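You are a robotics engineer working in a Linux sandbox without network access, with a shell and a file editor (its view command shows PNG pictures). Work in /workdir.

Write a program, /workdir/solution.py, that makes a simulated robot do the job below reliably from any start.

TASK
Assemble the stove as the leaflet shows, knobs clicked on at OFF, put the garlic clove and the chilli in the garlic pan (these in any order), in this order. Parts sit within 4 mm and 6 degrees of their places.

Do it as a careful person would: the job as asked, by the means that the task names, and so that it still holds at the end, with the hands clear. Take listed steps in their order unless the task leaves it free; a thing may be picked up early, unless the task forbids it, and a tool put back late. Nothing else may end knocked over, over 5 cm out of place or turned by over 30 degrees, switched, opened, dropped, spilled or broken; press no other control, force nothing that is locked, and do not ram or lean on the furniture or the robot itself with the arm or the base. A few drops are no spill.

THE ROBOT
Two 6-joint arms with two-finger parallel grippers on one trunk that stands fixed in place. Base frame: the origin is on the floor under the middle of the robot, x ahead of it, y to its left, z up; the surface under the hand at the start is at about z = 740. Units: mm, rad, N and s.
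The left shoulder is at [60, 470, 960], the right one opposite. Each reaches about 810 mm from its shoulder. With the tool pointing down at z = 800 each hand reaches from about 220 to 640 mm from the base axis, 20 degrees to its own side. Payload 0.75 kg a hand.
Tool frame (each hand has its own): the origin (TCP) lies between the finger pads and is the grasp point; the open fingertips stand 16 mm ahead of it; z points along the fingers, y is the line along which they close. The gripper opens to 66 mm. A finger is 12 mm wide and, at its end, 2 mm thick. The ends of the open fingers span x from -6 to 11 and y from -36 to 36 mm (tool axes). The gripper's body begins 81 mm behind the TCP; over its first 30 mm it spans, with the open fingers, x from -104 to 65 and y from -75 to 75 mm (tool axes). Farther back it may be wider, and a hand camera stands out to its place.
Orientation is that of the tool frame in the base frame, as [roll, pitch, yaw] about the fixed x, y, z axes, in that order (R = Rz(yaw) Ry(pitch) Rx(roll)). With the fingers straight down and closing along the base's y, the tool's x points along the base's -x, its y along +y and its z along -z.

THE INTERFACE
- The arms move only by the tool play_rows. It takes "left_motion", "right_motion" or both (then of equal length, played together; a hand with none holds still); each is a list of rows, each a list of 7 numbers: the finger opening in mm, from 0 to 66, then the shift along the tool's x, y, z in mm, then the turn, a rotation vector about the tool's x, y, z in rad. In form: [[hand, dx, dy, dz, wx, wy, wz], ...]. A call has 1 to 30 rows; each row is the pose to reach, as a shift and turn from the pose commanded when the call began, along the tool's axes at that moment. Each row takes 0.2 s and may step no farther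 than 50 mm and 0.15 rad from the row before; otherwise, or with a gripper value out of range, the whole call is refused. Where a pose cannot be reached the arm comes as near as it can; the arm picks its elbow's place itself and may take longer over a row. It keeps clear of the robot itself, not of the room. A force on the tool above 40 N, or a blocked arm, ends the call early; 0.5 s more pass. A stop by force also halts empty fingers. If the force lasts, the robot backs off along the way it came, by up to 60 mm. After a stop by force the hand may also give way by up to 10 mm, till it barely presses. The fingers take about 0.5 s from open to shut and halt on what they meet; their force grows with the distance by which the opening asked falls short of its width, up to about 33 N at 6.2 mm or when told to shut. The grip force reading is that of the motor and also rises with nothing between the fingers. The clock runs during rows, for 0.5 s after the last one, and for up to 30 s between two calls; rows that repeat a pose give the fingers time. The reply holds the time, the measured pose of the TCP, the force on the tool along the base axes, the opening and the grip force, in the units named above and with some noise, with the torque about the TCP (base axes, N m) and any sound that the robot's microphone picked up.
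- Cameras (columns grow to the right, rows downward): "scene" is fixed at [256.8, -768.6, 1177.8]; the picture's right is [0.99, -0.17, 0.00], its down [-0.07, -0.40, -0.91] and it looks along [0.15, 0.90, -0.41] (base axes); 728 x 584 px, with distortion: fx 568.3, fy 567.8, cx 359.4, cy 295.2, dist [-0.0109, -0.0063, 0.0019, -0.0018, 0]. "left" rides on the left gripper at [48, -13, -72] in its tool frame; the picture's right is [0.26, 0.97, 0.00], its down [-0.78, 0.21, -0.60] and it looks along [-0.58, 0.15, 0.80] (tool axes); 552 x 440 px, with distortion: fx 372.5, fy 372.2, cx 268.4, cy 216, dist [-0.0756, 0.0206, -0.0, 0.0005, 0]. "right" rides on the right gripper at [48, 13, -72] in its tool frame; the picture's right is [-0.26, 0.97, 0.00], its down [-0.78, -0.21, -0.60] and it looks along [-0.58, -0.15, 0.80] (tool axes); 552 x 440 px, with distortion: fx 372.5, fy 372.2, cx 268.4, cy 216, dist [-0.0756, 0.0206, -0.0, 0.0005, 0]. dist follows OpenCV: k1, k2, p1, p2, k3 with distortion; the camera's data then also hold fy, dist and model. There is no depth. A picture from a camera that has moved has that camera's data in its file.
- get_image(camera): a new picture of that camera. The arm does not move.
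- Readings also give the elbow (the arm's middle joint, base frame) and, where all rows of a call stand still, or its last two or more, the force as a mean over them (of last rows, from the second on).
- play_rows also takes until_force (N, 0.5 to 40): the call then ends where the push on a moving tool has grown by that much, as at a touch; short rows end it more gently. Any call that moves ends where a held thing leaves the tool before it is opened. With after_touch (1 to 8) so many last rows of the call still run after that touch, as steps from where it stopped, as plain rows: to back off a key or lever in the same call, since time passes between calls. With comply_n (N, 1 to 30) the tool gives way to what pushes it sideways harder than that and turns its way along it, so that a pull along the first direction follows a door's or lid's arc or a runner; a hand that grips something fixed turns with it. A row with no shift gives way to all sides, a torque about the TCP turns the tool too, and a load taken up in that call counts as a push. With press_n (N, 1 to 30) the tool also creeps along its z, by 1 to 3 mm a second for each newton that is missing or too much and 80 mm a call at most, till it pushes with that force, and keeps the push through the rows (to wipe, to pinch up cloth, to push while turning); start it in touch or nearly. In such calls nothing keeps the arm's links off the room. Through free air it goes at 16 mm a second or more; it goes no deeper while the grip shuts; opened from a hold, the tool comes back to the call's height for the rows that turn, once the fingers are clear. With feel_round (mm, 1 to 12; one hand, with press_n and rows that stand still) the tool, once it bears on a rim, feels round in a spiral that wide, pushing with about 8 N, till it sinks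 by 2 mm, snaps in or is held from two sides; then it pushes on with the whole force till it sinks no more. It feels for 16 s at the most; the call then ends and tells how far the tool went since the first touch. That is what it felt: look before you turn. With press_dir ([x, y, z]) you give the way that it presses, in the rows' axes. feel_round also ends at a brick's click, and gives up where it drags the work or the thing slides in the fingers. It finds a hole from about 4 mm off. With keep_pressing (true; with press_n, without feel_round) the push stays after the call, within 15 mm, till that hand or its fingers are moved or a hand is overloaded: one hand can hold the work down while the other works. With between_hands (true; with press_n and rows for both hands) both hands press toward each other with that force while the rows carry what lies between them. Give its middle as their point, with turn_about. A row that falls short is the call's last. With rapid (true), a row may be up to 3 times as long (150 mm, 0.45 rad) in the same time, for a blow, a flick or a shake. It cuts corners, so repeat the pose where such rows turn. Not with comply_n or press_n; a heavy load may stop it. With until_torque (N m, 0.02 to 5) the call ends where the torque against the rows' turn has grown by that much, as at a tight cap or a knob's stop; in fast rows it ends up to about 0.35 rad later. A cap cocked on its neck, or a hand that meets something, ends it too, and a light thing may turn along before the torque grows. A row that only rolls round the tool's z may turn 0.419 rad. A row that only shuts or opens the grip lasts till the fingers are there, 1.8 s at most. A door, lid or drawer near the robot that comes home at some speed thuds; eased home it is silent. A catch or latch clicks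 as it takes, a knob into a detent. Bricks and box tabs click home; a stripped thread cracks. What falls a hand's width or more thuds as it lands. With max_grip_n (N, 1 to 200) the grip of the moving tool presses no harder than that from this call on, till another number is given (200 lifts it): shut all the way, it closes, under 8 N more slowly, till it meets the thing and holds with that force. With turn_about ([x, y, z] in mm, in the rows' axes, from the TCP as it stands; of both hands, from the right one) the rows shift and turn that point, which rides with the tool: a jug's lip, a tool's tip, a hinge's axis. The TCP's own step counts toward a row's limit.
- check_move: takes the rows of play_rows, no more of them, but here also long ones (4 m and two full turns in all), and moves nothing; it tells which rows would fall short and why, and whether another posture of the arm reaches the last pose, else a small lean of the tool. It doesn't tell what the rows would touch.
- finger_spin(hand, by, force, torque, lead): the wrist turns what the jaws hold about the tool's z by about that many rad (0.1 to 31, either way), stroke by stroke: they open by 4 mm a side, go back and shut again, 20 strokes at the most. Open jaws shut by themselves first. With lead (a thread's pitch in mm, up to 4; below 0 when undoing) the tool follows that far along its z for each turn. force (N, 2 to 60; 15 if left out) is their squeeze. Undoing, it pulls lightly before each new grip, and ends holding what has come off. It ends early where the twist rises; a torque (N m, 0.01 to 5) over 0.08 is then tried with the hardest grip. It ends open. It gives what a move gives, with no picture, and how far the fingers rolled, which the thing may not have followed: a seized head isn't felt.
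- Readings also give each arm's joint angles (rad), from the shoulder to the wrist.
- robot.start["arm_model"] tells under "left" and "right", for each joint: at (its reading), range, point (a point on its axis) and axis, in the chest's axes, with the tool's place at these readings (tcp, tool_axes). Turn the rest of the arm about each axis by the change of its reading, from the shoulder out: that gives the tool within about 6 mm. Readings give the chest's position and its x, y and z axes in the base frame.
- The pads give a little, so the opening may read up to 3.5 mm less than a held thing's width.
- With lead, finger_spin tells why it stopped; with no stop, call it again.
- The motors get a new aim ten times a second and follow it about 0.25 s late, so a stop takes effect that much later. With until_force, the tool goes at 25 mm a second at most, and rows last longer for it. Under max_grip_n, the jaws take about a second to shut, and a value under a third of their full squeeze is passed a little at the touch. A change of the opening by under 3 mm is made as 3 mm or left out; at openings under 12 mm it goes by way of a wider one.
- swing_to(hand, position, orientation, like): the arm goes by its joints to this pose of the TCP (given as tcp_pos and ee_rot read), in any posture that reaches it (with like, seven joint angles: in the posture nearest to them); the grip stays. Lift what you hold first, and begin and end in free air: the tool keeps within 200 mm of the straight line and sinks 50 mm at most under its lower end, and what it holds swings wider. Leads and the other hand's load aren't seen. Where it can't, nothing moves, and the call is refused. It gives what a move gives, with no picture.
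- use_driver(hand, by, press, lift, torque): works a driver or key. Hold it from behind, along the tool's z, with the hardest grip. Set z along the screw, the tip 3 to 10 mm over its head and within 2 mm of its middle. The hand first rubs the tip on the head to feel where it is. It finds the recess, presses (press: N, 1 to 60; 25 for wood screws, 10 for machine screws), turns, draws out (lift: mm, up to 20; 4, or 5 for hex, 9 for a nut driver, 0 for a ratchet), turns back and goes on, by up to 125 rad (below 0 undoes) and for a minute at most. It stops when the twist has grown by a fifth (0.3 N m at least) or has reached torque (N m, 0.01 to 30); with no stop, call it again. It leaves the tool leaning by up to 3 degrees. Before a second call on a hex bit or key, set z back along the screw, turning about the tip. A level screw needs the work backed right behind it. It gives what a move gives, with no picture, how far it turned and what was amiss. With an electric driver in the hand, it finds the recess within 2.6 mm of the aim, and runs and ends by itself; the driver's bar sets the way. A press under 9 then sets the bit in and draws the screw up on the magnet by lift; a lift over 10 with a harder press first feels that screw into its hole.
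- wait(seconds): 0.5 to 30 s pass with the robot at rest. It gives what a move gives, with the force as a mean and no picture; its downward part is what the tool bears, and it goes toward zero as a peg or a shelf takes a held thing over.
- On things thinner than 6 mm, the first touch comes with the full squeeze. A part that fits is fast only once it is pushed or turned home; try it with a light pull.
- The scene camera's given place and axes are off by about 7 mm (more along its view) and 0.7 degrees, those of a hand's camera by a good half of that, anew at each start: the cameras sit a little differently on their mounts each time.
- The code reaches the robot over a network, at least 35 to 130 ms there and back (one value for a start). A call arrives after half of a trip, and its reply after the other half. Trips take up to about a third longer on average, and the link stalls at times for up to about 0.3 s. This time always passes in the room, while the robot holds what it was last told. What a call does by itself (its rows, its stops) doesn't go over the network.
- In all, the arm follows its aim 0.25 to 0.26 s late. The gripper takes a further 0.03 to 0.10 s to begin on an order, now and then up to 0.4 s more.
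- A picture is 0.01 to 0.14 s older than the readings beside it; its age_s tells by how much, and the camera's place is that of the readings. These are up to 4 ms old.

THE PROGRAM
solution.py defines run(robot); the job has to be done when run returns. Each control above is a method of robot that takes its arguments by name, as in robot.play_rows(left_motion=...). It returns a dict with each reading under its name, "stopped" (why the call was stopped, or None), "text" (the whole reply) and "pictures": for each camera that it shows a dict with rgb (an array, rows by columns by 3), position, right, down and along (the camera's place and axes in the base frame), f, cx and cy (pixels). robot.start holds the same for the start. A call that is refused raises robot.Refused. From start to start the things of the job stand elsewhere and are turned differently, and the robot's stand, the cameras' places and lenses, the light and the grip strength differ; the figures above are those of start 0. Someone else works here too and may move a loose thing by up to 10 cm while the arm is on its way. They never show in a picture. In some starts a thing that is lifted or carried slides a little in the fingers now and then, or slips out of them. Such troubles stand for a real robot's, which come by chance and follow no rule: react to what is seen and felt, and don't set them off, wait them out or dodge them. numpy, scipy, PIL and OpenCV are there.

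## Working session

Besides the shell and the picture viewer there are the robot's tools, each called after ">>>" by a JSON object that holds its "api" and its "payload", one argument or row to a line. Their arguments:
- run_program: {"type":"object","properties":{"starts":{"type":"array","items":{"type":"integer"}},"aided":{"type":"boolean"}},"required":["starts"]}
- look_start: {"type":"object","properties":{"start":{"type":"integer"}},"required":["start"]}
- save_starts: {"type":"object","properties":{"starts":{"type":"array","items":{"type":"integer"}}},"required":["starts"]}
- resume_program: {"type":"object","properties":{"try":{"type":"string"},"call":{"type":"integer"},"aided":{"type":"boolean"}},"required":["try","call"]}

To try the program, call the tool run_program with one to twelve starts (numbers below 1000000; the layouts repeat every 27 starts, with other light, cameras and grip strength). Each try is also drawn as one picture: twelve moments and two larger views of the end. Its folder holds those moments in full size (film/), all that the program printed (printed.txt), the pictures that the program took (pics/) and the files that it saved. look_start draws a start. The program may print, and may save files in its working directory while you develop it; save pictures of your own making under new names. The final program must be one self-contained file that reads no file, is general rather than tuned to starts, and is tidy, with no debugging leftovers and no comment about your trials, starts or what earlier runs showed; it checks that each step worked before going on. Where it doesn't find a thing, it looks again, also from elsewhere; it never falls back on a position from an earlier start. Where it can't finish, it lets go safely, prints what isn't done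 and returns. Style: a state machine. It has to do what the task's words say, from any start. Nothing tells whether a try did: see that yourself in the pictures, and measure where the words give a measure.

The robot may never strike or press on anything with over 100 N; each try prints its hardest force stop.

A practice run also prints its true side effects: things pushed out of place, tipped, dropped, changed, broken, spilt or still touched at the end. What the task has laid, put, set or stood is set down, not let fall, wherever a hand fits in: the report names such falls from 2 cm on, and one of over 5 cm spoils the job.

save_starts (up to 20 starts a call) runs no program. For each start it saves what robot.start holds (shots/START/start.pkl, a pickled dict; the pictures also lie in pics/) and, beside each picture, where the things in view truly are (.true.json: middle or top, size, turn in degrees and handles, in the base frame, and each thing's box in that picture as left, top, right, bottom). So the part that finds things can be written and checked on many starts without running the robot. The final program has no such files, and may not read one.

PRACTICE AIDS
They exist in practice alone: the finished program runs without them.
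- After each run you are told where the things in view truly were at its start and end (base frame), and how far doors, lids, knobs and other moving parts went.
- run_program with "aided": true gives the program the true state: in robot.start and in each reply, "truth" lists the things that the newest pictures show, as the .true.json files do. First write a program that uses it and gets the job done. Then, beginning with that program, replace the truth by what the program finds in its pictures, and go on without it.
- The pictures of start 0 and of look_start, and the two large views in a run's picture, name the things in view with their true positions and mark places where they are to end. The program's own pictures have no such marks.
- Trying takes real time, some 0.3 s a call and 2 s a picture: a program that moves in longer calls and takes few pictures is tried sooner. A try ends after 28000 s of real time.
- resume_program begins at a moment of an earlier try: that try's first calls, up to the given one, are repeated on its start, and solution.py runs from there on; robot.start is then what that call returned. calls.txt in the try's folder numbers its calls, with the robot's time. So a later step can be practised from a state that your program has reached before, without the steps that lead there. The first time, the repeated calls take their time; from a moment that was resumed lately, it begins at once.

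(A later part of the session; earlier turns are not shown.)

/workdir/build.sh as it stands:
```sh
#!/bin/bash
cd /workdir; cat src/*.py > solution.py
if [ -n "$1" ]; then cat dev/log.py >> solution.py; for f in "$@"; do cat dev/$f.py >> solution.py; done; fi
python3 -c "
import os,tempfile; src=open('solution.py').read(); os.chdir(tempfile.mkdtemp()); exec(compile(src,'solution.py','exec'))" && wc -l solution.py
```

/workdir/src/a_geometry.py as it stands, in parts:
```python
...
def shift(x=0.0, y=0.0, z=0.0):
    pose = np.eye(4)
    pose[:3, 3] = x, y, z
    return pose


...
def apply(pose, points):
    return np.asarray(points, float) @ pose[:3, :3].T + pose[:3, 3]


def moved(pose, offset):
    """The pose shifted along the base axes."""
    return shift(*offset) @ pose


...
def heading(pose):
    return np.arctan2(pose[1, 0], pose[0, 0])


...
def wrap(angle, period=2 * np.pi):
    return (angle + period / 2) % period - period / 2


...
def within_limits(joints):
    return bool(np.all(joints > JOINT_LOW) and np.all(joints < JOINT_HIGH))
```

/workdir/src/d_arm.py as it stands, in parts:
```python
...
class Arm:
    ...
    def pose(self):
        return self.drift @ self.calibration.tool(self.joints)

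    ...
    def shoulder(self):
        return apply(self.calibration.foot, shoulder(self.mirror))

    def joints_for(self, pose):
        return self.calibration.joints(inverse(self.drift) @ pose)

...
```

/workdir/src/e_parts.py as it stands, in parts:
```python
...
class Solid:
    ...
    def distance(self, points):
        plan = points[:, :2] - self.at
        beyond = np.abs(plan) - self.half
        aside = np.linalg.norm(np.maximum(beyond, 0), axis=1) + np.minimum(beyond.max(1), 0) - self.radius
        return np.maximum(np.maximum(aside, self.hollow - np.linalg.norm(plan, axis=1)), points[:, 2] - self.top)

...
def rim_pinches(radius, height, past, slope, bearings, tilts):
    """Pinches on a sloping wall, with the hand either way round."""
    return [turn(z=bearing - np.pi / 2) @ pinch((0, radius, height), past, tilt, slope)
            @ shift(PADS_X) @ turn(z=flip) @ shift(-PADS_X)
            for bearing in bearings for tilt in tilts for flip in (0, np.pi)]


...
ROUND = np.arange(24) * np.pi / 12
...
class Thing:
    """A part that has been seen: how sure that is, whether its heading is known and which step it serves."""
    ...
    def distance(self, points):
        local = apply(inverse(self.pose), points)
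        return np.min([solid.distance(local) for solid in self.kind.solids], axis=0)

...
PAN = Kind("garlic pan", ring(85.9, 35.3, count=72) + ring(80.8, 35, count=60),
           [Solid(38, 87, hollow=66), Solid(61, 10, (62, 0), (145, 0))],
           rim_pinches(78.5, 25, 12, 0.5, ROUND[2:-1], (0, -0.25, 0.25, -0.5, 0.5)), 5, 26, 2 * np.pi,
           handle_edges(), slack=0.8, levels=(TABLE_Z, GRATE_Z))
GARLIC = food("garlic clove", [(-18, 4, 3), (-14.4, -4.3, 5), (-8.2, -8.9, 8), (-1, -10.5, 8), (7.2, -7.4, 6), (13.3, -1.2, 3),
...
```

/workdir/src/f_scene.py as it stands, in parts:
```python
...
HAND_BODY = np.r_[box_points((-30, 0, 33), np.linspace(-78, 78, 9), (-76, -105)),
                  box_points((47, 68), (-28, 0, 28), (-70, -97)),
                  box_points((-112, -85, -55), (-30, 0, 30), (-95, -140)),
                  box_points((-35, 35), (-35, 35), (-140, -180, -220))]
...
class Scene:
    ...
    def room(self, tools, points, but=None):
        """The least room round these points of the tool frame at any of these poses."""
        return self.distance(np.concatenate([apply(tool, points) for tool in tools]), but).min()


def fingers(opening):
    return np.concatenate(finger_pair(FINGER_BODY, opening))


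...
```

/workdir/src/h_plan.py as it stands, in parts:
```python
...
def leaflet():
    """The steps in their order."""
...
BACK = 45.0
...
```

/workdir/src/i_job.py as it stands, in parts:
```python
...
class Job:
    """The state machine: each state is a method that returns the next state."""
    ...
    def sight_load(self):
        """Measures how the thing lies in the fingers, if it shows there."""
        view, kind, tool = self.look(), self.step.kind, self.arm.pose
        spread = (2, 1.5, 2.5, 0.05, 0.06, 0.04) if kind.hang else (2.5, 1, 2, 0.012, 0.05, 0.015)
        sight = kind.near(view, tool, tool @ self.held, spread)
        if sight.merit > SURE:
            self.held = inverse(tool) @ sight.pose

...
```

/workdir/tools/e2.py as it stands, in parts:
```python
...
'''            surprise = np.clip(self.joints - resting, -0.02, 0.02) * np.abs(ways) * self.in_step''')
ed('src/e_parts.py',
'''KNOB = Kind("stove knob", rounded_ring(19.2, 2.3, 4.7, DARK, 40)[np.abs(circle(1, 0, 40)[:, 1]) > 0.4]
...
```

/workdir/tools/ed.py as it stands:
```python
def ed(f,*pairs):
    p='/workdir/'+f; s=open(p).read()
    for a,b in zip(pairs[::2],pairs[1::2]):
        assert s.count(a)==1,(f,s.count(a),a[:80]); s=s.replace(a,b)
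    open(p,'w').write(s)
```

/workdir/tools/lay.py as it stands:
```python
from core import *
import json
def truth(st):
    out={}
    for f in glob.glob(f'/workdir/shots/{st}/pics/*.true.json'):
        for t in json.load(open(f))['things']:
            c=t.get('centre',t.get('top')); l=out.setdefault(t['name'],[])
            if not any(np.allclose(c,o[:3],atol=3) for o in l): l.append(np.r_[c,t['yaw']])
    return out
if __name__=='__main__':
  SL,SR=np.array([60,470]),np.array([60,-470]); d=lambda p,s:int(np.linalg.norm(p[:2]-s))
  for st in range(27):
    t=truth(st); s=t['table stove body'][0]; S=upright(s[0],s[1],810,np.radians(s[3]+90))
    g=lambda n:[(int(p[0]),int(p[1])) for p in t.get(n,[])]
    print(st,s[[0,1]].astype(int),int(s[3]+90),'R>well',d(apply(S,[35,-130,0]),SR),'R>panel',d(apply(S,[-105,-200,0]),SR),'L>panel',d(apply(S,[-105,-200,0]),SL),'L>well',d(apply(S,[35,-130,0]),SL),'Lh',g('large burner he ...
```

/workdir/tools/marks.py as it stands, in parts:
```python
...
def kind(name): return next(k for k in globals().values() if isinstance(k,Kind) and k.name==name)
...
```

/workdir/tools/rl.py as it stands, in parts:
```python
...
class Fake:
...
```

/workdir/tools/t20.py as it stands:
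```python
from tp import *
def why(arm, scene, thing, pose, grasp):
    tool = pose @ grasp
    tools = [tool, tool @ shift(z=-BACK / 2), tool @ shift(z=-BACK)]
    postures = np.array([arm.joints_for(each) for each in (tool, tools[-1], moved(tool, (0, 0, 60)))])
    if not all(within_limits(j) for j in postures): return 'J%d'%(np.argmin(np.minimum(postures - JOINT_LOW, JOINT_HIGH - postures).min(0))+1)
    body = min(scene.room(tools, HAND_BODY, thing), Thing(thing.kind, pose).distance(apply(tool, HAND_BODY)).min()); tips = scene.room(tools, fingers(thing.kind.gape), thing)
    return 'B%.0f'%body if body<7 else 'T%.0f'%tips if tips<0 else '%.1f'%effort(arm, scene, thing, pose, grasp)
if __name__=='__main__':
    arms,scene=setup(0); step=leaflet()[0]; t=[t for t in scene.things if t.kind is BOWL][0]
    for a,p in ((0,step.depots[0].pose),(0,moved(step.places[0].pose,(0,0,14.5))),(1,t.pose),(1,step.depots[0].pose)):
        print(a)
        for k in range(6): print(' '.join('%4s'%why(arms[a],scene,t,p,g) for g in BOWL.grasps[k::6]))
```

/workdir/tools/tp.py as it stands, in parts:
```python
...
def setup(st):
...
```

```bash
cd /workdir/tools && cat > t36.py <<'EOF'
from t20 import *
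def upto(st,K):
    arms,scene=setup(st)
    for step in leaflet():
        t=[t for t in scene.things if t.kind is step.kind and t.step is None]
        if step.kind is K: return arms,scene,step,t[0]
        if t: t[0].step=step; t[0].pose=step.places[0].pose; step.done=True
if __name__=='__main__':
  for st in (4,23,0):
    arms,scene,step,t=upto(st,PAN); print(st,t.pose[:3,3],[a.shoulder.round() for a in arms])
    for a in arms[:2 if st==23 else 1]:
      for p in (t.pose,step.places[0].pose):
        print(a.side,'   '+' '.join('%4d'%np.degrees(b) for b in ROUND[2:-1]))
        for k in range(10):
            row=[why(a,scene,t,p,g) for g in PAN.grasps[k::10]]
            if any(c[0]!='J' for c in row): print('%5.2f %d'%((0,-.25,.25,-.5,.5)[k//2],k%2),' '.join('%4s'%c for c in row))
EOF
python3 t36.py
```

```text
4 [246.77  15.31 740.5 ] [array([-406.,  184.,  960.]), array([-390., -756.,  960.])]
left      29   45   59   75   90  105  119  135  150  165  180  195  210  224  239  255  270  285  300  315  330
 0.00 0   J2   J2   J2   J2   J2   J2   J2   J2   J2   J2   J2   J2 B-13 B-34 B-40 B-47 B-14 B-28 B-38   J2   J2
 0.00 1   J2   J2   J2   J2   J2   J2   J2   J2   J2   J2   J2   J2 B-13 B-34 B-41 B-47 B-18 B-28 B-36   J2   J2
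-0.25 0   J2   J2   J2   J2   J2   J2   J2   J2   J2   J2   J2  B-7 B-27 B-43 B-48 B-33 B-22 B-38   J2   J2   J2
-0.25 1   J2   J2   J2   J2   J2   J2   J2   J2   J2   J2   J6   J6 B-29 B-43 B-47 B-35 B-22 B-38   J2   J2   J2
 0.25 0   J2   J2   J2   J2   J2   J2   J2   J2   J2   J2   J2   J2   J2 B-24 B-43 B-41 B-30 B-35 B-34   J6   J6
 0.25 1   J2   J2   J2   J2   J2   J2   J2   J2   J2   J2   J2   J2   J2 B-24 B-43 B-41 B-30 B-22 B-34 B-40   J2
-0.50 0   J2   J2   J2   J2   J2   J2   J2   J2   J2   J2  B-9 B-27   J5 B-48 B-42 B-35 B-35   J2   J2   J2   J2
-0.50 1   J2   J2   J2   J2   J2   J2   J2   J2   J2   J2 B-39   J6   J5 B-49 B-43 B-42 B-35   J2   J2   J2   J2
 0.50 0   J2   J2   J2   J2   J2   J2   J2   J2   J2   J2   J2   J2   J2   J2 B-38 B-44 B-49 B-47   J5   J6 B-38
 0.50 1   J2   J2   J2   J2   J2   J2   J2   J2   J2   J2   J2   J2   J2   J2 B-38 B-45 B-49 B-35   J5 B-38 B-38
left      29   45   59   75   90  105  119  135  150  165  180  195  210  224  239  255  270  285  300  315  330
 0.00 0   J3   J3   J3   J3   J3   J3   J3   J3   J3   J3  1.0  0.9  0.8  0.8  0.9  1.0  1.1  1.1  1.2   J6   J6
 0.00 1   J3   J3   J3   J3   J3   J3   J3   J3   J3   J3  1.3   J6   J6   J6  1.1  1.1  1.1  1.0  0.9  0.9  0.9
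-0.25 0   J3   J5   J5   J5   J3   J3   J3   J3   J3  1.0  1.0  0.9  0.9  1.0  1.2  1.3  1.2  1.2  1.5   J6   J6
-0.25 1   J3   J5   J5   J5   J3   J3   J3   J3   J3  1.2  1.2  1.5   J6   J6  1.4  1.2  1.0  1.0  1.1  1.8  1.3
 0.25 0   J3   J3   J3   J3   J3   J5   J5   J5   J3   J3   J3  1.1  0.9  0.9  0.9  0.9  1.0  1.3  1.3   J6   J6
 0.25 1   J3   J3   J3   J3   J3   J5   J5   J5   J3   J3   J3   J6   J6   J6  1.4  1.2  1.2  1.3  1.2  1.0  0.9
-0.50 0   J5   J5   J5   J5   J3   J3   J3   J3  1.3  1.2  1.2  1.2  1.5   J5  2.1  1.4  1.4  1.5   B5   J6   J6
-0.50 1   J5   J5   J5   J5   J3   J3   J3   J3  1.4  1.3  1.3  1.4   J6   J5  2.0  1.2  1.1  1.3  B-3  B-8   J3
 0.50 0   B1   J3   J3   J3   J3   J5   J5   J5   J5   J5   J5   J3  1.7  1.1  1.1  1.1  1.1  1.2   J5   J5   J6
 0.50 1  B-7   J3   J3   J3   J3   J5   J5   J5   J5   J5   J5   J3   J6   J6  1.7  1.5  1.4  1.4   J5   J5  1.4
23 [ 257.18 -178.37  740.5 ] [array([-367.,  151.,  960.]), array([-433., -787.,  960.])]
left      29   45   59   75   90  105  119  135  150  165  180  195  210  224  239  255  270  285  300  315  330
 0.00 0   B5 B-13 B-38 B-47 B-47 B-42   J2   J2   J2   J2   J2   J2   J2   J2   J2   J2   J2   J2   J2   J2   J2
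 0.00 1  B-8 B-13 B-38 B-47 B-47 B-41   J2   J2   J2   J2   J2   J2   J2   J2   J2   J2   J2   J2   J2   J2   J2
-0.25 0 B-11 B-29 B-44 B-54 B-43   J2   J2   J2   J2   J2   J2   J2   J2   J2   J2   J2   J2   J2   J2   J2   J2
-0.25 1 B-35 B-35 B-45 B-55 B-43   J2   J2   J2   J2   J2   J2   J2   J2   J2   J2   J2   J2   J2   J2   J2   J2
 0.25 0   J2  B-9 B-28 B-43 B-49 B-54 B-35   J2   J2   J2   J2   J2   J2   J2   J2   J2   J2   J2   J2   J2   J2
 0.25 1   J2  B-9 B-29 B-43 B-49 B-54 B-26   J2   J2   J2   J2   J2   J2   J2   J2   J2   J2   J2   J2   J2   J2
-0.50 0 B-30 B-47 B-52 B-50   J2   J2   J2   J2   J2   J2   J2   J2   J2   J2   J2   J2   J2   J2   J2   J2   J2
-0.50 1 B-52 B-47 B-52 B-51   J2   J2   J2   J2   J2   J2   J2   J2   J2   J2   J2   J2   J2   J2   J2   J2   J2
 0.50 0   J2   J2 B-16 B-41 B-44 B-52 B-49   J6   J2   J2   J2   J2   J2   J2   J2   J2   J2   J2   J2   J2   J2
 0.50 1   J2   J2 B-17 B-41 B-45 B-52 B-41 B-36   J2   J2   J2   J2   J2   J2   J2   J2   J2   J2   J2   J2   J2
left      29   45   59   75   90  105  119  135  150  165  180  195  210  224  239  255  270  285  300  315  330
 0.00 0   J3   J3   J3   J3   J5   J3   J3   J3   J3  1.0  0.9  0.8  0.8  0.8  0.9  1.0  1.3  1.2  1.3   J6   J6
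 0.00 1   J3   J3   J3   J3   J5   J3   J3   J3   J3  1.1  1.2  1.5   J6   J6  1.3  1.2  1.3  1.0  0.9  0.9  0.9
-0.25 0   J5   J5   J5   J5   J3   J3   J3   J3  1.1  1.0  1.0  0.9  1.0  1.0  1.5  1.6  1.2  1.3  2.1   J6   J6
-0.25 1   J5   J5   J5   J5   J3   J3   J3   J3  1.1  1.1  1.1  1.3   J6   J6  1.7  1.5  1.1  1.0  1.1  1.8  1.3
 0.25 0  1.5   J3   J3   J3   J3   J5   J5   J5   J5   J3  1.2  0.9  0.9  0.9  0.9  0.9  1.1  1.5  1.7   J6   J6
 0.25 1  B-3   J3   J3   J3   J3   J5   J5   J5   J5   J3  1.4   J6   J6   J6  2.0  1.3  1.2  1.6  1.5  1.0  1.0
-0.50 0   J5   J5   J5   J5   J3   J3   J3  1.3  1.2  1.2  1.2  1.3  1.5   J5   J5  1.5  1.5  1.7   J6   J6   J6
-0.50 1   J5   J5   J5   J5   J3   J3   J3  1.4  1.3  1.3  1.3  1.4  1.9   J5   J5  1.3  1.1  1.3  B-3  B-8   B1
 0.50 0   B1  B-8   J3   J3   J3   J5   J5   J5   J5   J5   J5   J5  1.2  1.1  1.1  1.1  1.1  1.2   J5   J5  1.9
 0.50 1  B-7  B-8   J3   J3   J3   J5   J5   J5   J5   J5   J5   J6   J6   J6   J6  1.7  1.5  1.5   J5   J5  1.5
right      29   45   59   75   90  105  119  135  150  165  180  195  210  224  239  255  270  285  300  315  330
right      29   45   59   75   90  105  119  135  150  165  180  195  210  224  239  255  270  285  300  315  330
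0 [287.43 -35.02 740.5 ] [array([-366.,  189.,  960.]), array([-382., -750.,  960.])]
left      29   45   59   75   90  105  119  135  150  165  180  195  210  224  239  255  270  285  300  315  330
 0.00 0   J2   J2   J2   J2   J2   J2   J2   J2   J2   J2   J2   J2  1.4  B-2 B-13 B-14 B-21 B-28 B-26   J2   J2
 0.00 1   J2   J2   J2   J2   J2   J2   J2   J2   J2   J2   J2   J2  B-6  B-2 B-13 B-14 B-21 B-28   J2   J2   J2
-0.25 0   J2   J2   J2   J2   J2   J2   J2   J2   J2   J2   J2  1.3   B7 B-18 B-22 B-22 B-32   J2   J2   J2   J2
-0.25 1   J2   J2   J2   J2   J2   J2   J2   J2   J2   J2   J2   J6  B-5 B-18 B-25 B-22 B-32   J2   J2   J2   J2
 0.25 0   J2   J2   J2   J2   J2   J2   J2   J2   J2   J2   J2   J2   J2  2.0 B-10 B-16 B-22 B-24 B-32   J6   J2
 0.25 1   J2   J2   J2   J2   J2   J2   J2   J2   J2   J2   J2   J2   J2  2.3 B-11 B-15 B-22 B-24 B-32 B-18   J2
-0.50 0   J2   J2   J2   J2   J2   J2   J2   J2   J2   J2  1.6   B4   J5 B-18 B-33 B-35 B-33   J2   J2   J2   J2
-0.50 1   J2   J2   J2   J2   J2   J2   J2   J2   J2   J2   J6   J6   J5 B-32 B-33 B-35   J2   J2   J2   J2   J2
 0.50 0   J2   J2   J2   J2   J2   J2   J2   J2   J2   J2   J2   J2   J2   J2  B-6 B-13 B-23 B-35   J5   J6 B-32
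 0.50 1   J2   J2   J2   J2   J2   J2   J2   J2   J2   J2   J2   J2   J2   J2  B-6 B-14 B-23 B-35   J5 B-34 B-17
left      29   45   59   75   90  105  119  135  150  165  180  195  210  224  239  255  270  285  300  315  330
 0.00 0   J3   J3   J3   J3   J3   J3   J3   J3   J3  1.1  0.9  0.8  0.8  0.8  0.9  1.1  1.2  1.1  1.4   J6   J6
 0.00 1   J3   J3   J3   J3   J3   J3   J3   J3   J3  1.2  1.2   J6   J6   J6  1.1  1.2  1.2  1.0  0.9  0.9  0.9
-0.25 0   J5   J5   J5   J5   J3   J3   J3   J3  1.1  1.0  1.0  0.9  1.0  1.1  1.5  1.4  1.2  1.3  2.1   J6   J6
-0.25 1   J5   J5   J5   J5   J3   J3   J3   J3  1.2  1.1  1.2  1.5   J6  1.9  1.6  1.3  1.0  1.0  1.1  1.8  1.3
 0.25 0   J3   J3   J3   J3   J3   J5   J5   J5   J3   J3   J3  0.9  0.9  0.9  0.9  1.0  1.1  1.5  1.4   J6   J6
 0.25 1   J3   J3   J3   J3   J3   J5   J5   J5   J3   J3   J3   J6   J6   J6  1.4  1.2  1.2  1.5  1.3  1.0  1.0
-0.50 0   J5   J5   J5   J5   J3   J3   J3  1.4  1.2  1.2  1.2  1.3  1.8   J5  1.9  1.4  1.5  1.7   J6   J6   J6
-0.50 1   J5   J5   J5   J5   J3   J3   J3  1.4  1.3  1.3  1.3  1.4   J6   J5  1.6  1.2  1.1  1.3  B-3  B-8   B1
 0.50 0   B1   J3   J3   J3   J3   J5   J5   J5   J5   J5   J5   J3  1.1  1.1  1.1  1.1  1.2  1.3   J5   J5  1.7
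 0.50 1  B-7   J3   J3   J3   J3   J5   J5   J5   J5   J5   J5   J3   J6   J6  1.9  1.6  1.4  1.5   J5   J5  1.4
```

```bash
cd /workdir/tools && cat > t37.py <<'EOF'
from t36 import *
s=Fake(0).start['arm_model']['left']; print([j['range'] for j in (s['joints'] if 'joints' in s else s) if isinstance(j,dict)] if not isinstance(s,dict) or 'joints' in s else s.keys())
def clear(arm,scene,thing,pose,grasp):
    tool=pose@grasp; tools=[tool,tool@shift(z=-BACK/2),tool@shift(z=-BACK)]
    for each in (tool,tools[-1],moved(tool,(0,0,60))):
        if not within_limits(arm.joints_for(each)): return -99
    return min(scene.room(tools,HAND_BODY,thing),Thing(thing.kind,pose).distance(apply(tool,HAND_BODY)).min(),scene.room(tools,fingers(26),thing)+7)
if __name__=='__main__':
  for st in eval(sys.argv[1]):
    arms,scene,step,t=upto(st,PAN); out=[]
    for slope in (.5,.35,.2,.05):
        best=(-99,)
        for b in np.radians(np.arange(20,345,7.5)):
            if abs(wrap(b+heading(t.pose)-np.pi))>2.0: continue
            for tl in np.arange(-.75,.76,.125):
                for f,g in enumerate(rim_pinches(78.5,25,12,slope,[b],[tl])):
                    c=clear(arms[0],scene,t,t.pose,g)
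                    if c>best[0]: best=(round(c),round(np.degrees(b)),round(tl,2),f)
        out.append(best)
    print(st,t.pose[:2,3].round(),round(np.linalg.norm((arms[0].shoulder-t.pose[:3,3])[:2])),out,flush=True)
EOF
(python3 t37.py "range(0,27,2)" & python3 t37.py "range(1,27,2)"; wait) | sed 's/np.float64//g' | sort -n
```

```text
0 [287. -35.] 691 [(14, 215, (0.12), 0), (15, 208, (-0.12), 0), (16, 222, (0.0), 1), (17, 208, (-0.38), 0)]
dict_keys(['at', 'range', 'point', 'axis', 'slides', 'tcp', 'tool_axes'])
dict_keys(['at', 'range', 'point', 'axis', 'slides', 'tcp', 'tool_axes'])
1 [288.  95.] 679 [(13, 208, (0.0), 0), (15, 200, (-0.12), 0), (17, 215, (0.0), 0), (18, 200, (-0.25), 0)]
2 [296.  29.] 636 [(14, 230, (0.62), 0), (15, 237, (0.62), 0), (17, 245, (0.62), 0), (19, 200, (0.0), 0)]
3 [263.  10.] 643 [(14, 200, (0.12), 0), (15, 178, (-0.12), 0), (17, 192, (0.0), 0), (19, 200, (0.0), 0)]
4 [247.  15.] 674 [(4, 162, (-0.75), 0), (13, 170, (-0.5), 0), (14, 170, (-0.5), 0), (16, 178, (-0.38), 0)]
5 [258. -15.] 673 [(13, 170, (-0.62), 0), (14, 192, (-0.25), 0), (16, 162, (-0.62), 0), (17, 185, (-0.38), 0)]
6 [277.  -5.] 641 [(14, 230, (0.62), 0), (15, 162, (-0.5), 1), (17, 192, (0.0), 1), (19, 208, (0.0), 0)]
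7 [303.   6.] 682 [(14, 215, (0.12), 0), (15, 200, (-0.12), 0), (17, 215, (-0.12), 1), (18, 282, (0.25), 0)]
8 [289. -23.] 676 [(14, 215, (0.12), 0), (15, 200, (-0.12), 0), (17, 215, (-0.12), 1), (19, 245, (0.0), 0)]
9 [267. -11.] 674 [(13, 200, (-0.12), 0), (15, 200, (-0.12), 0), (16, 215, (0.0), 0), (18, 200, (-0.25), 0)]
10 [256. -16.] 626 [(14, 208, (0.25), 0), (15, 178, (-0.12), 0), (17, 192, (0.0), 0), (19, 192, (0.0), 0)]
11 [280.   8.] 677 [(13, 208, (0.0), 0), (15, 200, (-0.12), 0), (17, 215, (0.0), 0), (18, 200, (-0.25), 0)]
12 [298.  28.] 636 [(14, 230, (0.62), 0), (15, 230, (0.62), 0), (17, 245, (0.62), 0), (19, 192, (0.0), 1)]
13 [270. -11.] 699 [(13, 200, (0.0), 0), (15, 200, (-0.12), 0), (16, 162, (-0.62), 0), (17, 178, (-0.5), 0)]
14 [306.  20.] 678 [(14, 222, (0.12), 0), (15, 208, (-0.12), 0), (17, 222, (0.0), 0), (19, 245, (0.0), 1)]
15 [246.  33.] 668 [(10, 178, (-0.38), 0), (12, 185, (-0.25), 0), (14, 170, (-0.5), 0), (17, 162, (-0.5), 0)]
16 [251. -22.] 653 [(13, 192, (0.0), 0), (15, 178, (-0.12), 0), (17, 192, (0.0), 0), (18, 185, (-0.12), 0)]
17 [264.  -1.] 666 [(13, 170, (-0.62), 0), (14, 192, (-0.25), 0), (16, 200, (-0.12), 0), (18, 192, (-0.25), 0)]
18 [288. -49.] 698 [(14, 237, (0.62), 0), (15, 237, (0.5), 0), (17, 215, (-0.12), 1), (17, 215, (-0.38), 0)]
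19 [281.  26.] 671 [(13, 215, (0.0), 0), (15, 208, (-0.12), 0), (17, 230, (0.12), 0), (18, 200, (-0.25), 0)]
20 [262.   8.] 673 [(13, 200, (0.0), 0), (15, 192, (-0.12), 0), (17, 208, (0.0), 0), (18, 192, (-0.25), 0)]
21 [300.  37.] 692 [(14, 222, (0.12), 0), (15, 208, (-0.12), 0), (17, 237, (0.12), 0), (17, 215, (-0.38), 0)]
22 [298. -24.] 674 [(14, 215, (0.12), 0), (15, 170, (-0.5), 1), (17, 215, (-0.12), 1), (19, 237, (0.0), 0)]
23 [ 257. -178.] 706 [(11, 20, (-0.12), 0), (6, 20, (-0.25), 0), (6, 342, (-0.75), 0), (10, 342, (-0.75), 0)]
24 [299.  -3.] 627 [(14, 230, (0.62), 0), (15, 237, (0.62), 0), (17, 245, (0.62), 0), (19, 192, (0.0), 0)]
25 [291.  28.] 691 [(13, 215, (0.25), 1), (15, 200, (-0.12), 0), (16, 208, (-0.12), 0), (18, 215, (-0.25), 0)]
26 [282. -12.] 677 [(14, 215, (0.12), 0), (15, 200, (-0.12), 0), (16, 230, (0.12), 0), (18, 200, (-0.25), 0)]
```

```bash
cd /workdir/tools && cat > e3.py <<'EOF'
from ed import ed
ed('src/e_parts.py',
'''           rim_pinches(78.5, 25, 12, 0.5, ROUND[2:-1], (0, -0.25, 0.25, -0.5, 0.5)), 5, 26, 2 * np.pi,
''','''           [grasp for slope in (0.5, 0.35) for grasp in rim_pinches(
               78.5, 25, 12, slope, np.radians(np.arange(20, 341, 8)), np.linspace(-0.625, 0.625, 11))], 5, 26, 2 * np.pi,
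''')
ed('src/i_job.py','if kind.hang else (2.5, 1, 2','if kind.hang or kind is PAN else (2.5, 1, 2')
EOF
python3 e3.py; cd ..; cat > dev/part.py <<'EOF'
MOST_TRIES = 4
def _missing(self):
    kinds = [step.kind for step in leaflet()]
    known = [thing.kind for thing in self.scene.things if thing.headed]
    return [kind for kind in dict.fromkeys(kinds) if known.count(kind) < kinds.count(kind)]
Job.missing = _missing
def tweak(job): job.steps = [job.steps[k] for k in STEPS]
STEPS = [7, 11, 12, 13]
EOF
./build.sh trace part; cd tools; (python3 tp.py "[4,15,0]" "[6,7,10,11]" & python3 tp.py "[23,18]" "[6,7,10,11]"; wait)
```

```text
1705 solution.py
4 3s L0.5/0 L0.6/0 R2.8/17L0.7/0 L3.0/29
15 3s L0.5/0 L0.6/0 R2.6/17L0.7/0 L2.9/29
0 3s L0.5/0 L0.6/0 R2.6/17L0.7/0 L1.9/21
23 94s L0.5/0 L0.7/0 XXX L3.6/29L1.5/20
18 2s L0.5/0 L0.6/0 R1.3/0L0.8/0 L1.7/21
```

>>> {"api": "run_program", "payload": {
  "starts": [0,4,18],
  "aided": true
}}

```text
start 0: the program ran to its end; ended at 562 s after 259 calls; force stops 0; side effects: none; picture: runs/016_start0/film.png
truly, at the start (base frame, mm): table stove body middle [429.0, 287.0, 780.0], turned -89.0 degrees; drip bowl middle [627.0, -80.0, 757.0], turned -91.0 degrees; large burner head middle [330.0, -31.0, 766.0], turned -91.0 degrees; large burner cap middle [430.0, -194.0, 749.0], turned -91.0 degrees; pan support middle [605.0, 669.0, 761.0], turned -93.0 degrees; drip bowl middle [455.0, -78.0, 757.0], turned -91.0 degrees; small burner head middle [665.0, -200.0, 766.0], turned -91.0 degrees; small burner cap middle [329.0, -111.0, 749.0], turned -91.0 degrees; pan support middle [397.0, 679.0, 761.0], turned -93.0 degrees; stirring spoon middle [575.0, -262.0, 757.0], turned -91.0 degrees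; garlic pan middle [717.0, 193.0, 770.0], turned -91.0 degrees; stove knob middle [328.0, -186.0, 756.0], turned -66.0 degrees; stove knob middle [327.0, -251.0, 756.0], turned -131.0 degrees; garlic clove middle [501.0, -198.0, 753.0], turned -21.0 degrees; pan top [717.0, 257.0, 744.0], turned -91.0 degrees; chilli middle [586.0, -198.0, 752.0], turned 4.0 degrees
truly, at the end (base frame, mm): table stove body middle [429.0, 287.0, 780.0], turned -89.0 degrees; drip bowl middle [627.0, -80.0, 757.0], turned -91.0 degrees; large burner head middle [330.0, -31.0, 766.0], turned -91.0 degrees; large burner cap middle [430.0, -194.0, 749.0], turned -91.0 degrees; pan support middle [465.0, 157.0, 827.0], turned -89.0 degrees; drip bowl middle [455.0, -78.0, 757.0], turned -91.0 degrees; small burner head middle [665.0, -200.0, 766.0], turned -91.0 degrees; small burner cap middle [329.0, -111.0, 749.0], turned -91.0 degrees; pan support middle [397.0, 679.0, 761.0], turned -93.0 degrees; stirring spoon middle [575.0, -262.0, 757.0], turned -91.0 degrees; garlic pan middle [434.0, 103.0, 874.0], turned -121.0 degrees; stove knob middle [328.0, -186.0, 756.0], turned -66.0 degrees; stove knob middle [327.0, -251.0, 756.0], turned -131.0 degrees; garlic clove middle [501.0, -198.0, 753.0], turned -21.0 degrees; chilli middle [586.0, -198.0, 752.0], turned 4.0 degrees; dishcloth middle [414.0, -503.0, 753.0], its own corners [[555.0, -470.0, 741.0], [494.0, -615.0, 741.0], [298.0, -498.0, 741.0], [350.0, -342.0, 741.0]], 41% lying open
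Not done: garlic clove in the pan; chilli in the pan

start 4: the program ran to its end; ended at 541 s after 251 calls; force stops 0; side effects: none; picture: runs/016_start4/film.png
truly, at the start (base frame, mm): table stove body middle [463.0, 279.0, 780.0], turned -91.0 degrees; drip bowl middle [630.0, -75.0, 757.0], turned -90.0 degrees; large burner head middle [333.0, -30.0, 766.0], turned -90.0 degrees; large burner cap middle [435.0, -192.0, 749.0], turned -90.0 degrees; pan support middle [601.0, 665.0, 761.0], turned -94.0 degrees; drip bowl middle [458.0, -75.0, 757.0], turned -90.0 degrees; small burner head middle [670.0, -195.0, 766.0], turned -90.0 degrees; small burner cap middle [333.0, -110.0, 749.0], turned -90.0 degrees; pan support middle [394.0, 679.0, 761.0], turned -94.0 degrees; stirring spoon middle [581.0, -258.0, 757.0], turned -90.0 degrees; garlic pan middle [710.0, 226.0, 770.0], turned -90.0 degrees; stove knob middle [333.0, -185.0, 756.0], turned -65.0 degrees; stove knob middle [333.0, -250.0, 756.0], turned -130.0 degrees; garlic clove middle [506.0, -195.0, 753.0], turned -20.0 degrees; pan top [710.0, 290.0, 744.0], turned -90.0 degrees; chilli middle [591.0, -193.0, 752.0], turned 5.0 degrees
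truly, at the end (base frame, mm): table stove body middle [463.0, 279.0, 780.0], turned -91.0 degrees; drip bowl middle [630.0, -75.0, 757.0], turned -90.0 degrees; large burner head middle [333.0, -30.0, 766.0], turned -90.0 degrees; large burner cap middle [435.0, -192.0, 749.0], turned -90.0 degrees; pan support middle [601.0, 665.0, 761.0], turned -94.0 degrees; drip bowl middle [458.0, -75.0, 757.0], turned -90.0 degrees; small burner head middle [670.0, -195.0, 766.0], turned -90.0 degrees; small burner cap middle [333.0, -110.0, 749.0], turned -90.0 degrees; pan support middle [495.0, 147.0, 827.0], turned -91.0 degrees; stirring spoon middle [581.0, -258.0, 757.0], turned -90.0 degrees; garlic pan middle [462.0, 96.0, 874.0], turned -126.0 degrees; stove knob middle [333.0, -185.0, 756.0], turned -65.0 degrees; stove knob middle [333.0, -250.0, 756.0], turned -130.0 degrees; garlic clove middle [477.0, 135.0, 857.0], turned -56.0 degrees; pan top [499.0, 148.0, 848.0], turned -126.0 degrees; chilli middle [510.0, 167.0, 856.0], turned -30.0 degrees
All done.

start 18: the program ran to its end; ended at 423 s after 190 calls; force stops 0; side effects: none; picture: runs/016_start18/film.png
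truly, at the start (base frame, mm): table stove body middle [373.0, 140.0, 780.0], turned -84.0 degrees; drip bowl middle [580.0, -225.0, 757.0], turned -90.0 degrees; large burner head middle [283.0, -180.0, 766.0], turned -90.0 degrees; large burner cap middle [385.0, -342.0, 749.0], turned -90.0 degrees; pan support middle [561.0, 532.0, 761.0], turned -93.0 degrees; drip bowl middle [408.0, -225.0, 757.0], turned -90.0 degrees; small burner head middle [620.0, -345.0, 766.0], turned -90.0 degrees; small burner cap middle [283.0, -260.0, 749.0], turned -90.0 degrees; pan support middle [353.0, 543.0, 761.0], turned -93.0 degrees; stirring spoon middle [531.0, -408.0, 757.0], turned -90.0 degrees; garlic pan middle [663.0, 57.0, 770.0], turned -92.0 degrees; stove knob middle [283.0, -335.0, 756.0], turned -65.0 degrees; stove knob middle [283.0, -400.0, 756.0], turned -130.0 degrees; garlic clove middle [456.0, -345.0, 753.0], turned -20.0 degrees; pan top [665.0, 121.0, 744.0], turned -92.0 degrees; chilli middle [541.0, -344.0, 752.0], turned 5.0 degrees
truly, at the end (base frame, mm): table stove body middle [373.0, 140.0, 780.0], turned -84.0 degrees; drip bowl middle [580.0, -225.0, 757.0], turned -90.0 degrees; large burner head middle [283.0, -180.0, 766.0], turned -90.0 degrees; large burner cap middle [385.0, -342.0, 749.0], turned -90.0 degrees; pan support middle [423.0, 13.0, 827.0], turned -174.0 degrees; drip bowl middle [408.0, -225.0, 757.0], turned -90.0 degrees; small burner head middle [620.0, -345.0, 766.0], turned -90.0 degrees; small burner cap middle [283.0, -260.0, 749.0], turned -90.0 degrees; pan support middle [353.0, 543.0, 761.0], turned -93.0 degrees; stirring spoon middle [530.0, -408.0, 757.0], turned -90.0 degrees; garlic pan middle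 [390.0, -40.0, 874.0], turned -120.0 degrees; stove knob middle [283.0, -335.0, 756.0], turned -65.0 degrees; stove knob middle [283.0, -400.0, 756.0], turned -130.0 degrees; garlic clove middle [424.0, -9.0, 857.0], turned 8.0 degrees; pan top [422.0, 15.0, 848.0], turned -120.0 degrees; chilli middle [401.0, 25.0, 856.0], turned 68.0 degrees
All done.
```

```bash
cd /workdir; ls runs | tail -8; wc -l src/*.py; cut -c1-220 runs/016_start0/out.txt | tail -120
```

```text
014_start0
014_start18
015_start18
015_start34
015_start66
016_start0
016_start18
016_start4
  132 src/a_geometry.py
  262 src/b_vision.py
   65 src/c_stove.py
  205 src/d_arm.py
  231 src/e_parts.py
  102 src/f_scene.py
   63 src/g_setup.py
  133 src/h_plan.py
  414 src/i_job.py
 1607 total
CAL left [ 0.1 -0.9 -5.  22.5 34.  10.4] [ 1.  -0.6 -1.6] (424.3 285.3 4.0|-0.1 -0.1 0)
CAL right [ -0.2  -2.   -4.2  26.7 -34.4  -4.4] [-1.4  2.5  5.5] (429.8 292.8 4.0|-0.0 -0.1 1)
SURVEY [] large burner head 0.97 (-104.0 -315.4 744.1|-0.2 -0.1 -0); small burner cap 1.00 (-106.4 -395.3 743.8|-0.1 -0.0 -0); garlic clove 0.61 (-8.4 -178.7 810.6|-0.0 0.0 149); drip bowl 0.96 (20.7 -363.6 743.6|-0.2 -0
#77 t=226 PLAN pan support over the small burner try 1 left cost 0.6 tilt 0 from (181.7 379.7 743.2|-0.0 0.1 86) to (35.0 -130.0 810.0|0.0 0.0 90)
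   #79 track d[0. 0. 0.] 0.81 (181.5 379.9 743.5|-0.1 0.1 86) was (0.2 -0.2 -0.3|-0.0 0.1 0) T(183 379 761|0 -94)
   #85 grasp CARRY w 3.6 32.6 (-0.0 -0.9 0.2|0.1 0.2 -0)
   #89 load d[0. 0. 0.] 0.75  slid (0.8 0.4 -2.8|-0.3 -3.1 0) at (28.6 -131.0 835.9|3.3 -0.5 90) T(30 -132 853|4 -90) w 3.6
     #94 bring 13: (-0.5 1.0 12.0|0.2 -0.2 -0) [-2.4, 2.6, -1.5]
   #95 load d[0. 0. 0.] 0.73  slid (0.5 0.5 -2.9|-0.2 -3.4 -0) at (34.0 -129.7 821.7|0.5 -0.2 90) T(35 -130 839|1 -90) w 3.6
     #100 bring 10: (-0.6 0.3 9.4|0.2 0.0 0) [-2.2, 1.3, -4.3]
     #101 bring 4: (0.2 0.6 3.6|0.2 -0.1 0) [0.6, -0.3, -1.6]
     #102 bring 0: (0.3 0.1 0.2|0.0 -0.0 0) [-0.1, -0.4, -0.1]
     #103 bring -3: (1.2 -0.3 -0.3|-0.2 0.0 0) [-0.5, 1.0, 7.0]
   #107 track d[0.1 0.  0. ] 0.73 (36.2 -129.5 808.9|-0.2 -0.0 90) was (-0.0 -0.8 1.1|0.0 0.0 -0) T(36 -130 827|0 -90)
   CHECK done 0.47
#107 t=282 PLAN pan on the small burner try 1 left cost 1.8 tilt 21 from (285.3 -33.6 741.0|-0.1 -0.4 -92) to (35.0 -130.0 844.0|0.0 0.0 -125)
   #109 track d[0. 0. 0.] 1.00 (285.1 -33.6 740.4|-0.0 -0.2 -92) was (0.2 0.0 0.6|-0.1 -0.4 0) T(287 -35 744| -92)
   #117 grasp CARRY w 6.6 33.2 (4.5 -2.7 -8.2|0.4 0.6 -0)
   #120 load d[0. 0. 0.] 0.81  slid (5.1 -8.7 -11.6|1.5 2.6 -3) at (33.8 -124.4 863.8|0.6 -2.2 -128) T(45 -117 860| -125) w 3.9
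     #125 bring 7: (1.5 -0.1 8.5|-0.4 0.3 0) [-2.6, 2.5, 5.2]
   #126 load d[0. 0. 0.] 0.92  slid (3.1 -9.1 -12.4|1.4 5.2 -2) at (37.1 -128.5 851.4|1.9 -1.1 -124) T(47 -125 854| -122) w 4.8
     #131 bring 4: (0.7 0.2 4.7|-0.0 -0.0 0) [-1.2, 1.1, 2.8]
     #132 bring 0: (1.5 -0.3 1.5|-0.0 0.1 0) [0.5, 2.5, 8.2]
     #133 bring -3: (1.9 0.0 -1.1|-0.0 0.2 0) [1.5, 1.2, 8.8]
     #134 bring -6: (3.0 0.6 -4.8|-0.2 -0.0 0) [1.4, 2.6, 8.3]
     #135 bring -9: (3.9 0.6 -6.4|-0.3 -0.1 1) [0.7, 2.7, 12.0]
   #139 track d[ 0.2 -0.2  0.2] 0.93 (45.2 -127.7 844.3|-0.0 -0.0 -124) was (-6.2 -1.7 -0.3|0.0 0.0 0) T(46 -129 848| -121)
   #141 track d[-0.  -0.1 -0.2] 0.93 (45.0 -128.3 843.9|-0.3 0.1 -125) was (0.2 0.6 0.4|-0.0 -0.0 0) T(46 -129 848| -121)
   CHECK FAILED PLAN 3.67
#141 t=336 PLAN pan on the small burner try 2 left cost 1.2 tilt 20 from (45.1 -128.0 844.1|-0.2 0.0 -124) to (35.0 -130.0 844.0|0.0 0.0 -125)
   #143 track d[0. 0. 0.] 1.00 (45.2 -126.6 843.5|-0.0 0.2 -124) was (-0.2 -1.3 0.6|-0.2 0.0 0) T(46 -129 848| -121)
   #147 grasp CARRY w 7.4 32.7 (1.4 -0.5 -3.1|0.9 0.3 -1)
   #150 load d[0. 0. 0.] 0.80  slid (-2.3 -1.3 -0.6|1.3 -2.2 -1) at (36.0 -125.2 867.3|-2.2 0.8 -125) T(37 -119 858| -124) w 3.7
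     #155 bring 7: (1.9 0.9 7.8|0.1 0.3 1) [-0.3, 3.4, 7.4]
   #156 load d[0. 0. 0.] 0.92  slid (-4.4 0.0 -0.4|1.6 -2.8 0) at (38.9 -128.4 851.7|-0.6 0.3 -123) T(37 -127 852| -123) w 6.4
     #161 bring 4: (-2.0 -2.8 2.1|0.3 -0.0 -0) [-2.7, 0.4, 6.7]
     #162 bring 0: (-1.6 -2.9 1.6|0.1 0.3 -0) [4.5, -3.5, 3.8]
     #163 bring -3: (-1.4 -2.0 -2.7|0.3 0.2 -0) [1.1, -1.3, 10.6]
     #164 bring -6: (-1.5 -2.0 -2.7|0.1 0.2 -0) [1.4, -0.3, 15.5]
   #168 track d[ 0.2 -0.3  0.1] 0.97 (31.4 -131.4 844.2|-0.2 -0.0 -126) was (2.2 -0.6 -0.2|0.0 0.0 0) T(32 -132 848| -124)
   #170 track d[-0.1  0.2 -0.3] 0.95 (31.4 -132.0 843.9|-0.0 0.1 -126) was (-0.1 0.6 0.3|-0.2 -0.0 -0) T(32 -132 848| -124)
   CHECK FAILED PLAN 1.42
#170 t=375 PLAN pan on the small burner try 3 left cost 1.3 tilt 20 from (31.4 -131.7 844.0|-0.1 0.0 -126) to (35.0 -130.0 844.0|0.0 0.0 -125)
   #172 track d[0. 0. 0.] 1.00 (30.7 -130.4 843.6|-0.1 0.1 -126) was (0.7 -1.3 0.4|-0.1 0.0 0) T(32 -132 848| -124)
   #179 grasp CARRY w 6.7 33.2 (1.5 1.6 -5.9|0.1 0.8 1)
   #182 load d[0. 0. 0.] 0.77  slid (-1.1 1.7 -4.7|-0.7 0.8 2) at (34.4 -128.6 868.1|0.6 0.8 -124) T(36 -120 859| -122) w 3.0
     #187 bring 7: (2.3 0.2 8.2|-0.3 0.1 0) [3.4, 1.9, 5.6]
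   #188 load d[0. 0. 0.] 0.80  slid (-5.6 2.8 -2.1|-0.5 -0.1 4) at (40.5 -127.1 854.8|-1.1 0.4 -123) T(40 -125 853| -121) w 5.5
     #193 bring 4: (0.5 -1.4 5.4|-0.1 0.2 0) [0.0, 1.3, 5.7]
     #194 bring 0: (-0.9 0.5 -1.7|0.3 0.0 0) [0.5, 0.7, 6.0]
     #195 bring -3: (-0.8 0.3 -2.0|0.2 0.1 -0) [-2.4, 3.8, 7.9]
     #196 bring -6: (-0.1 -0.1 -1.9|0.0 0.3 0) [0.2, 3.9, 15.3]
   #200 track d[ 0.1 -0.1 -0.1] 0.96 (34.9 -129.3 844.1|-0.0 -0.0 -125) was (-0.1 -0.8 -0.1|0.0 0.0 -0) T(36 -130 848| -122)
   CHECK done 0.26
#200 PLAN -> State.SEEK garlic clove in the pan
#201 SEEK PLAN None
#208 PLAN -> State.SEEK garlic clove in the pan
#209 SEEK PLAN (-9.0 -323.6 744.0|0.0 0.0 54)
#216 PLAN -> State.SEEK garlic clove in the pan
#217 SEEK PLAN None
#225 PLAN -> State.SURVEY garlic clove in the pan
SURVEY ['garlic clove'] large burner head 0.97 (-104.0 -315.4 744.1|-0.2 -0.1 -0); small burner cap 1.00 (-106.4 -395.3 743.8|-0.1 -0.0 -0); drip bowl 0.96 (20.7 -363.6 743.6|-0.2 -0.0 -0); stove knob 1.00 (-109.7 -535.3
SURVEY [] large burner head 0.97 (-104.0 -315.4 744.1|-0.2 -0.1 -0); small burner cap 1.00 (-106.4 -395.3 743.8|-0.1 -0.0 -0); drip bowl 0.96 (20.7 -363.6 743.6|-0.2 -0.0 -0); stove knob 1.00 (-109.7 -535.3 744.6|-0.1 0.
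#258 PLAN -> State.FINISH garlic clove in the pan
cpu 138
```

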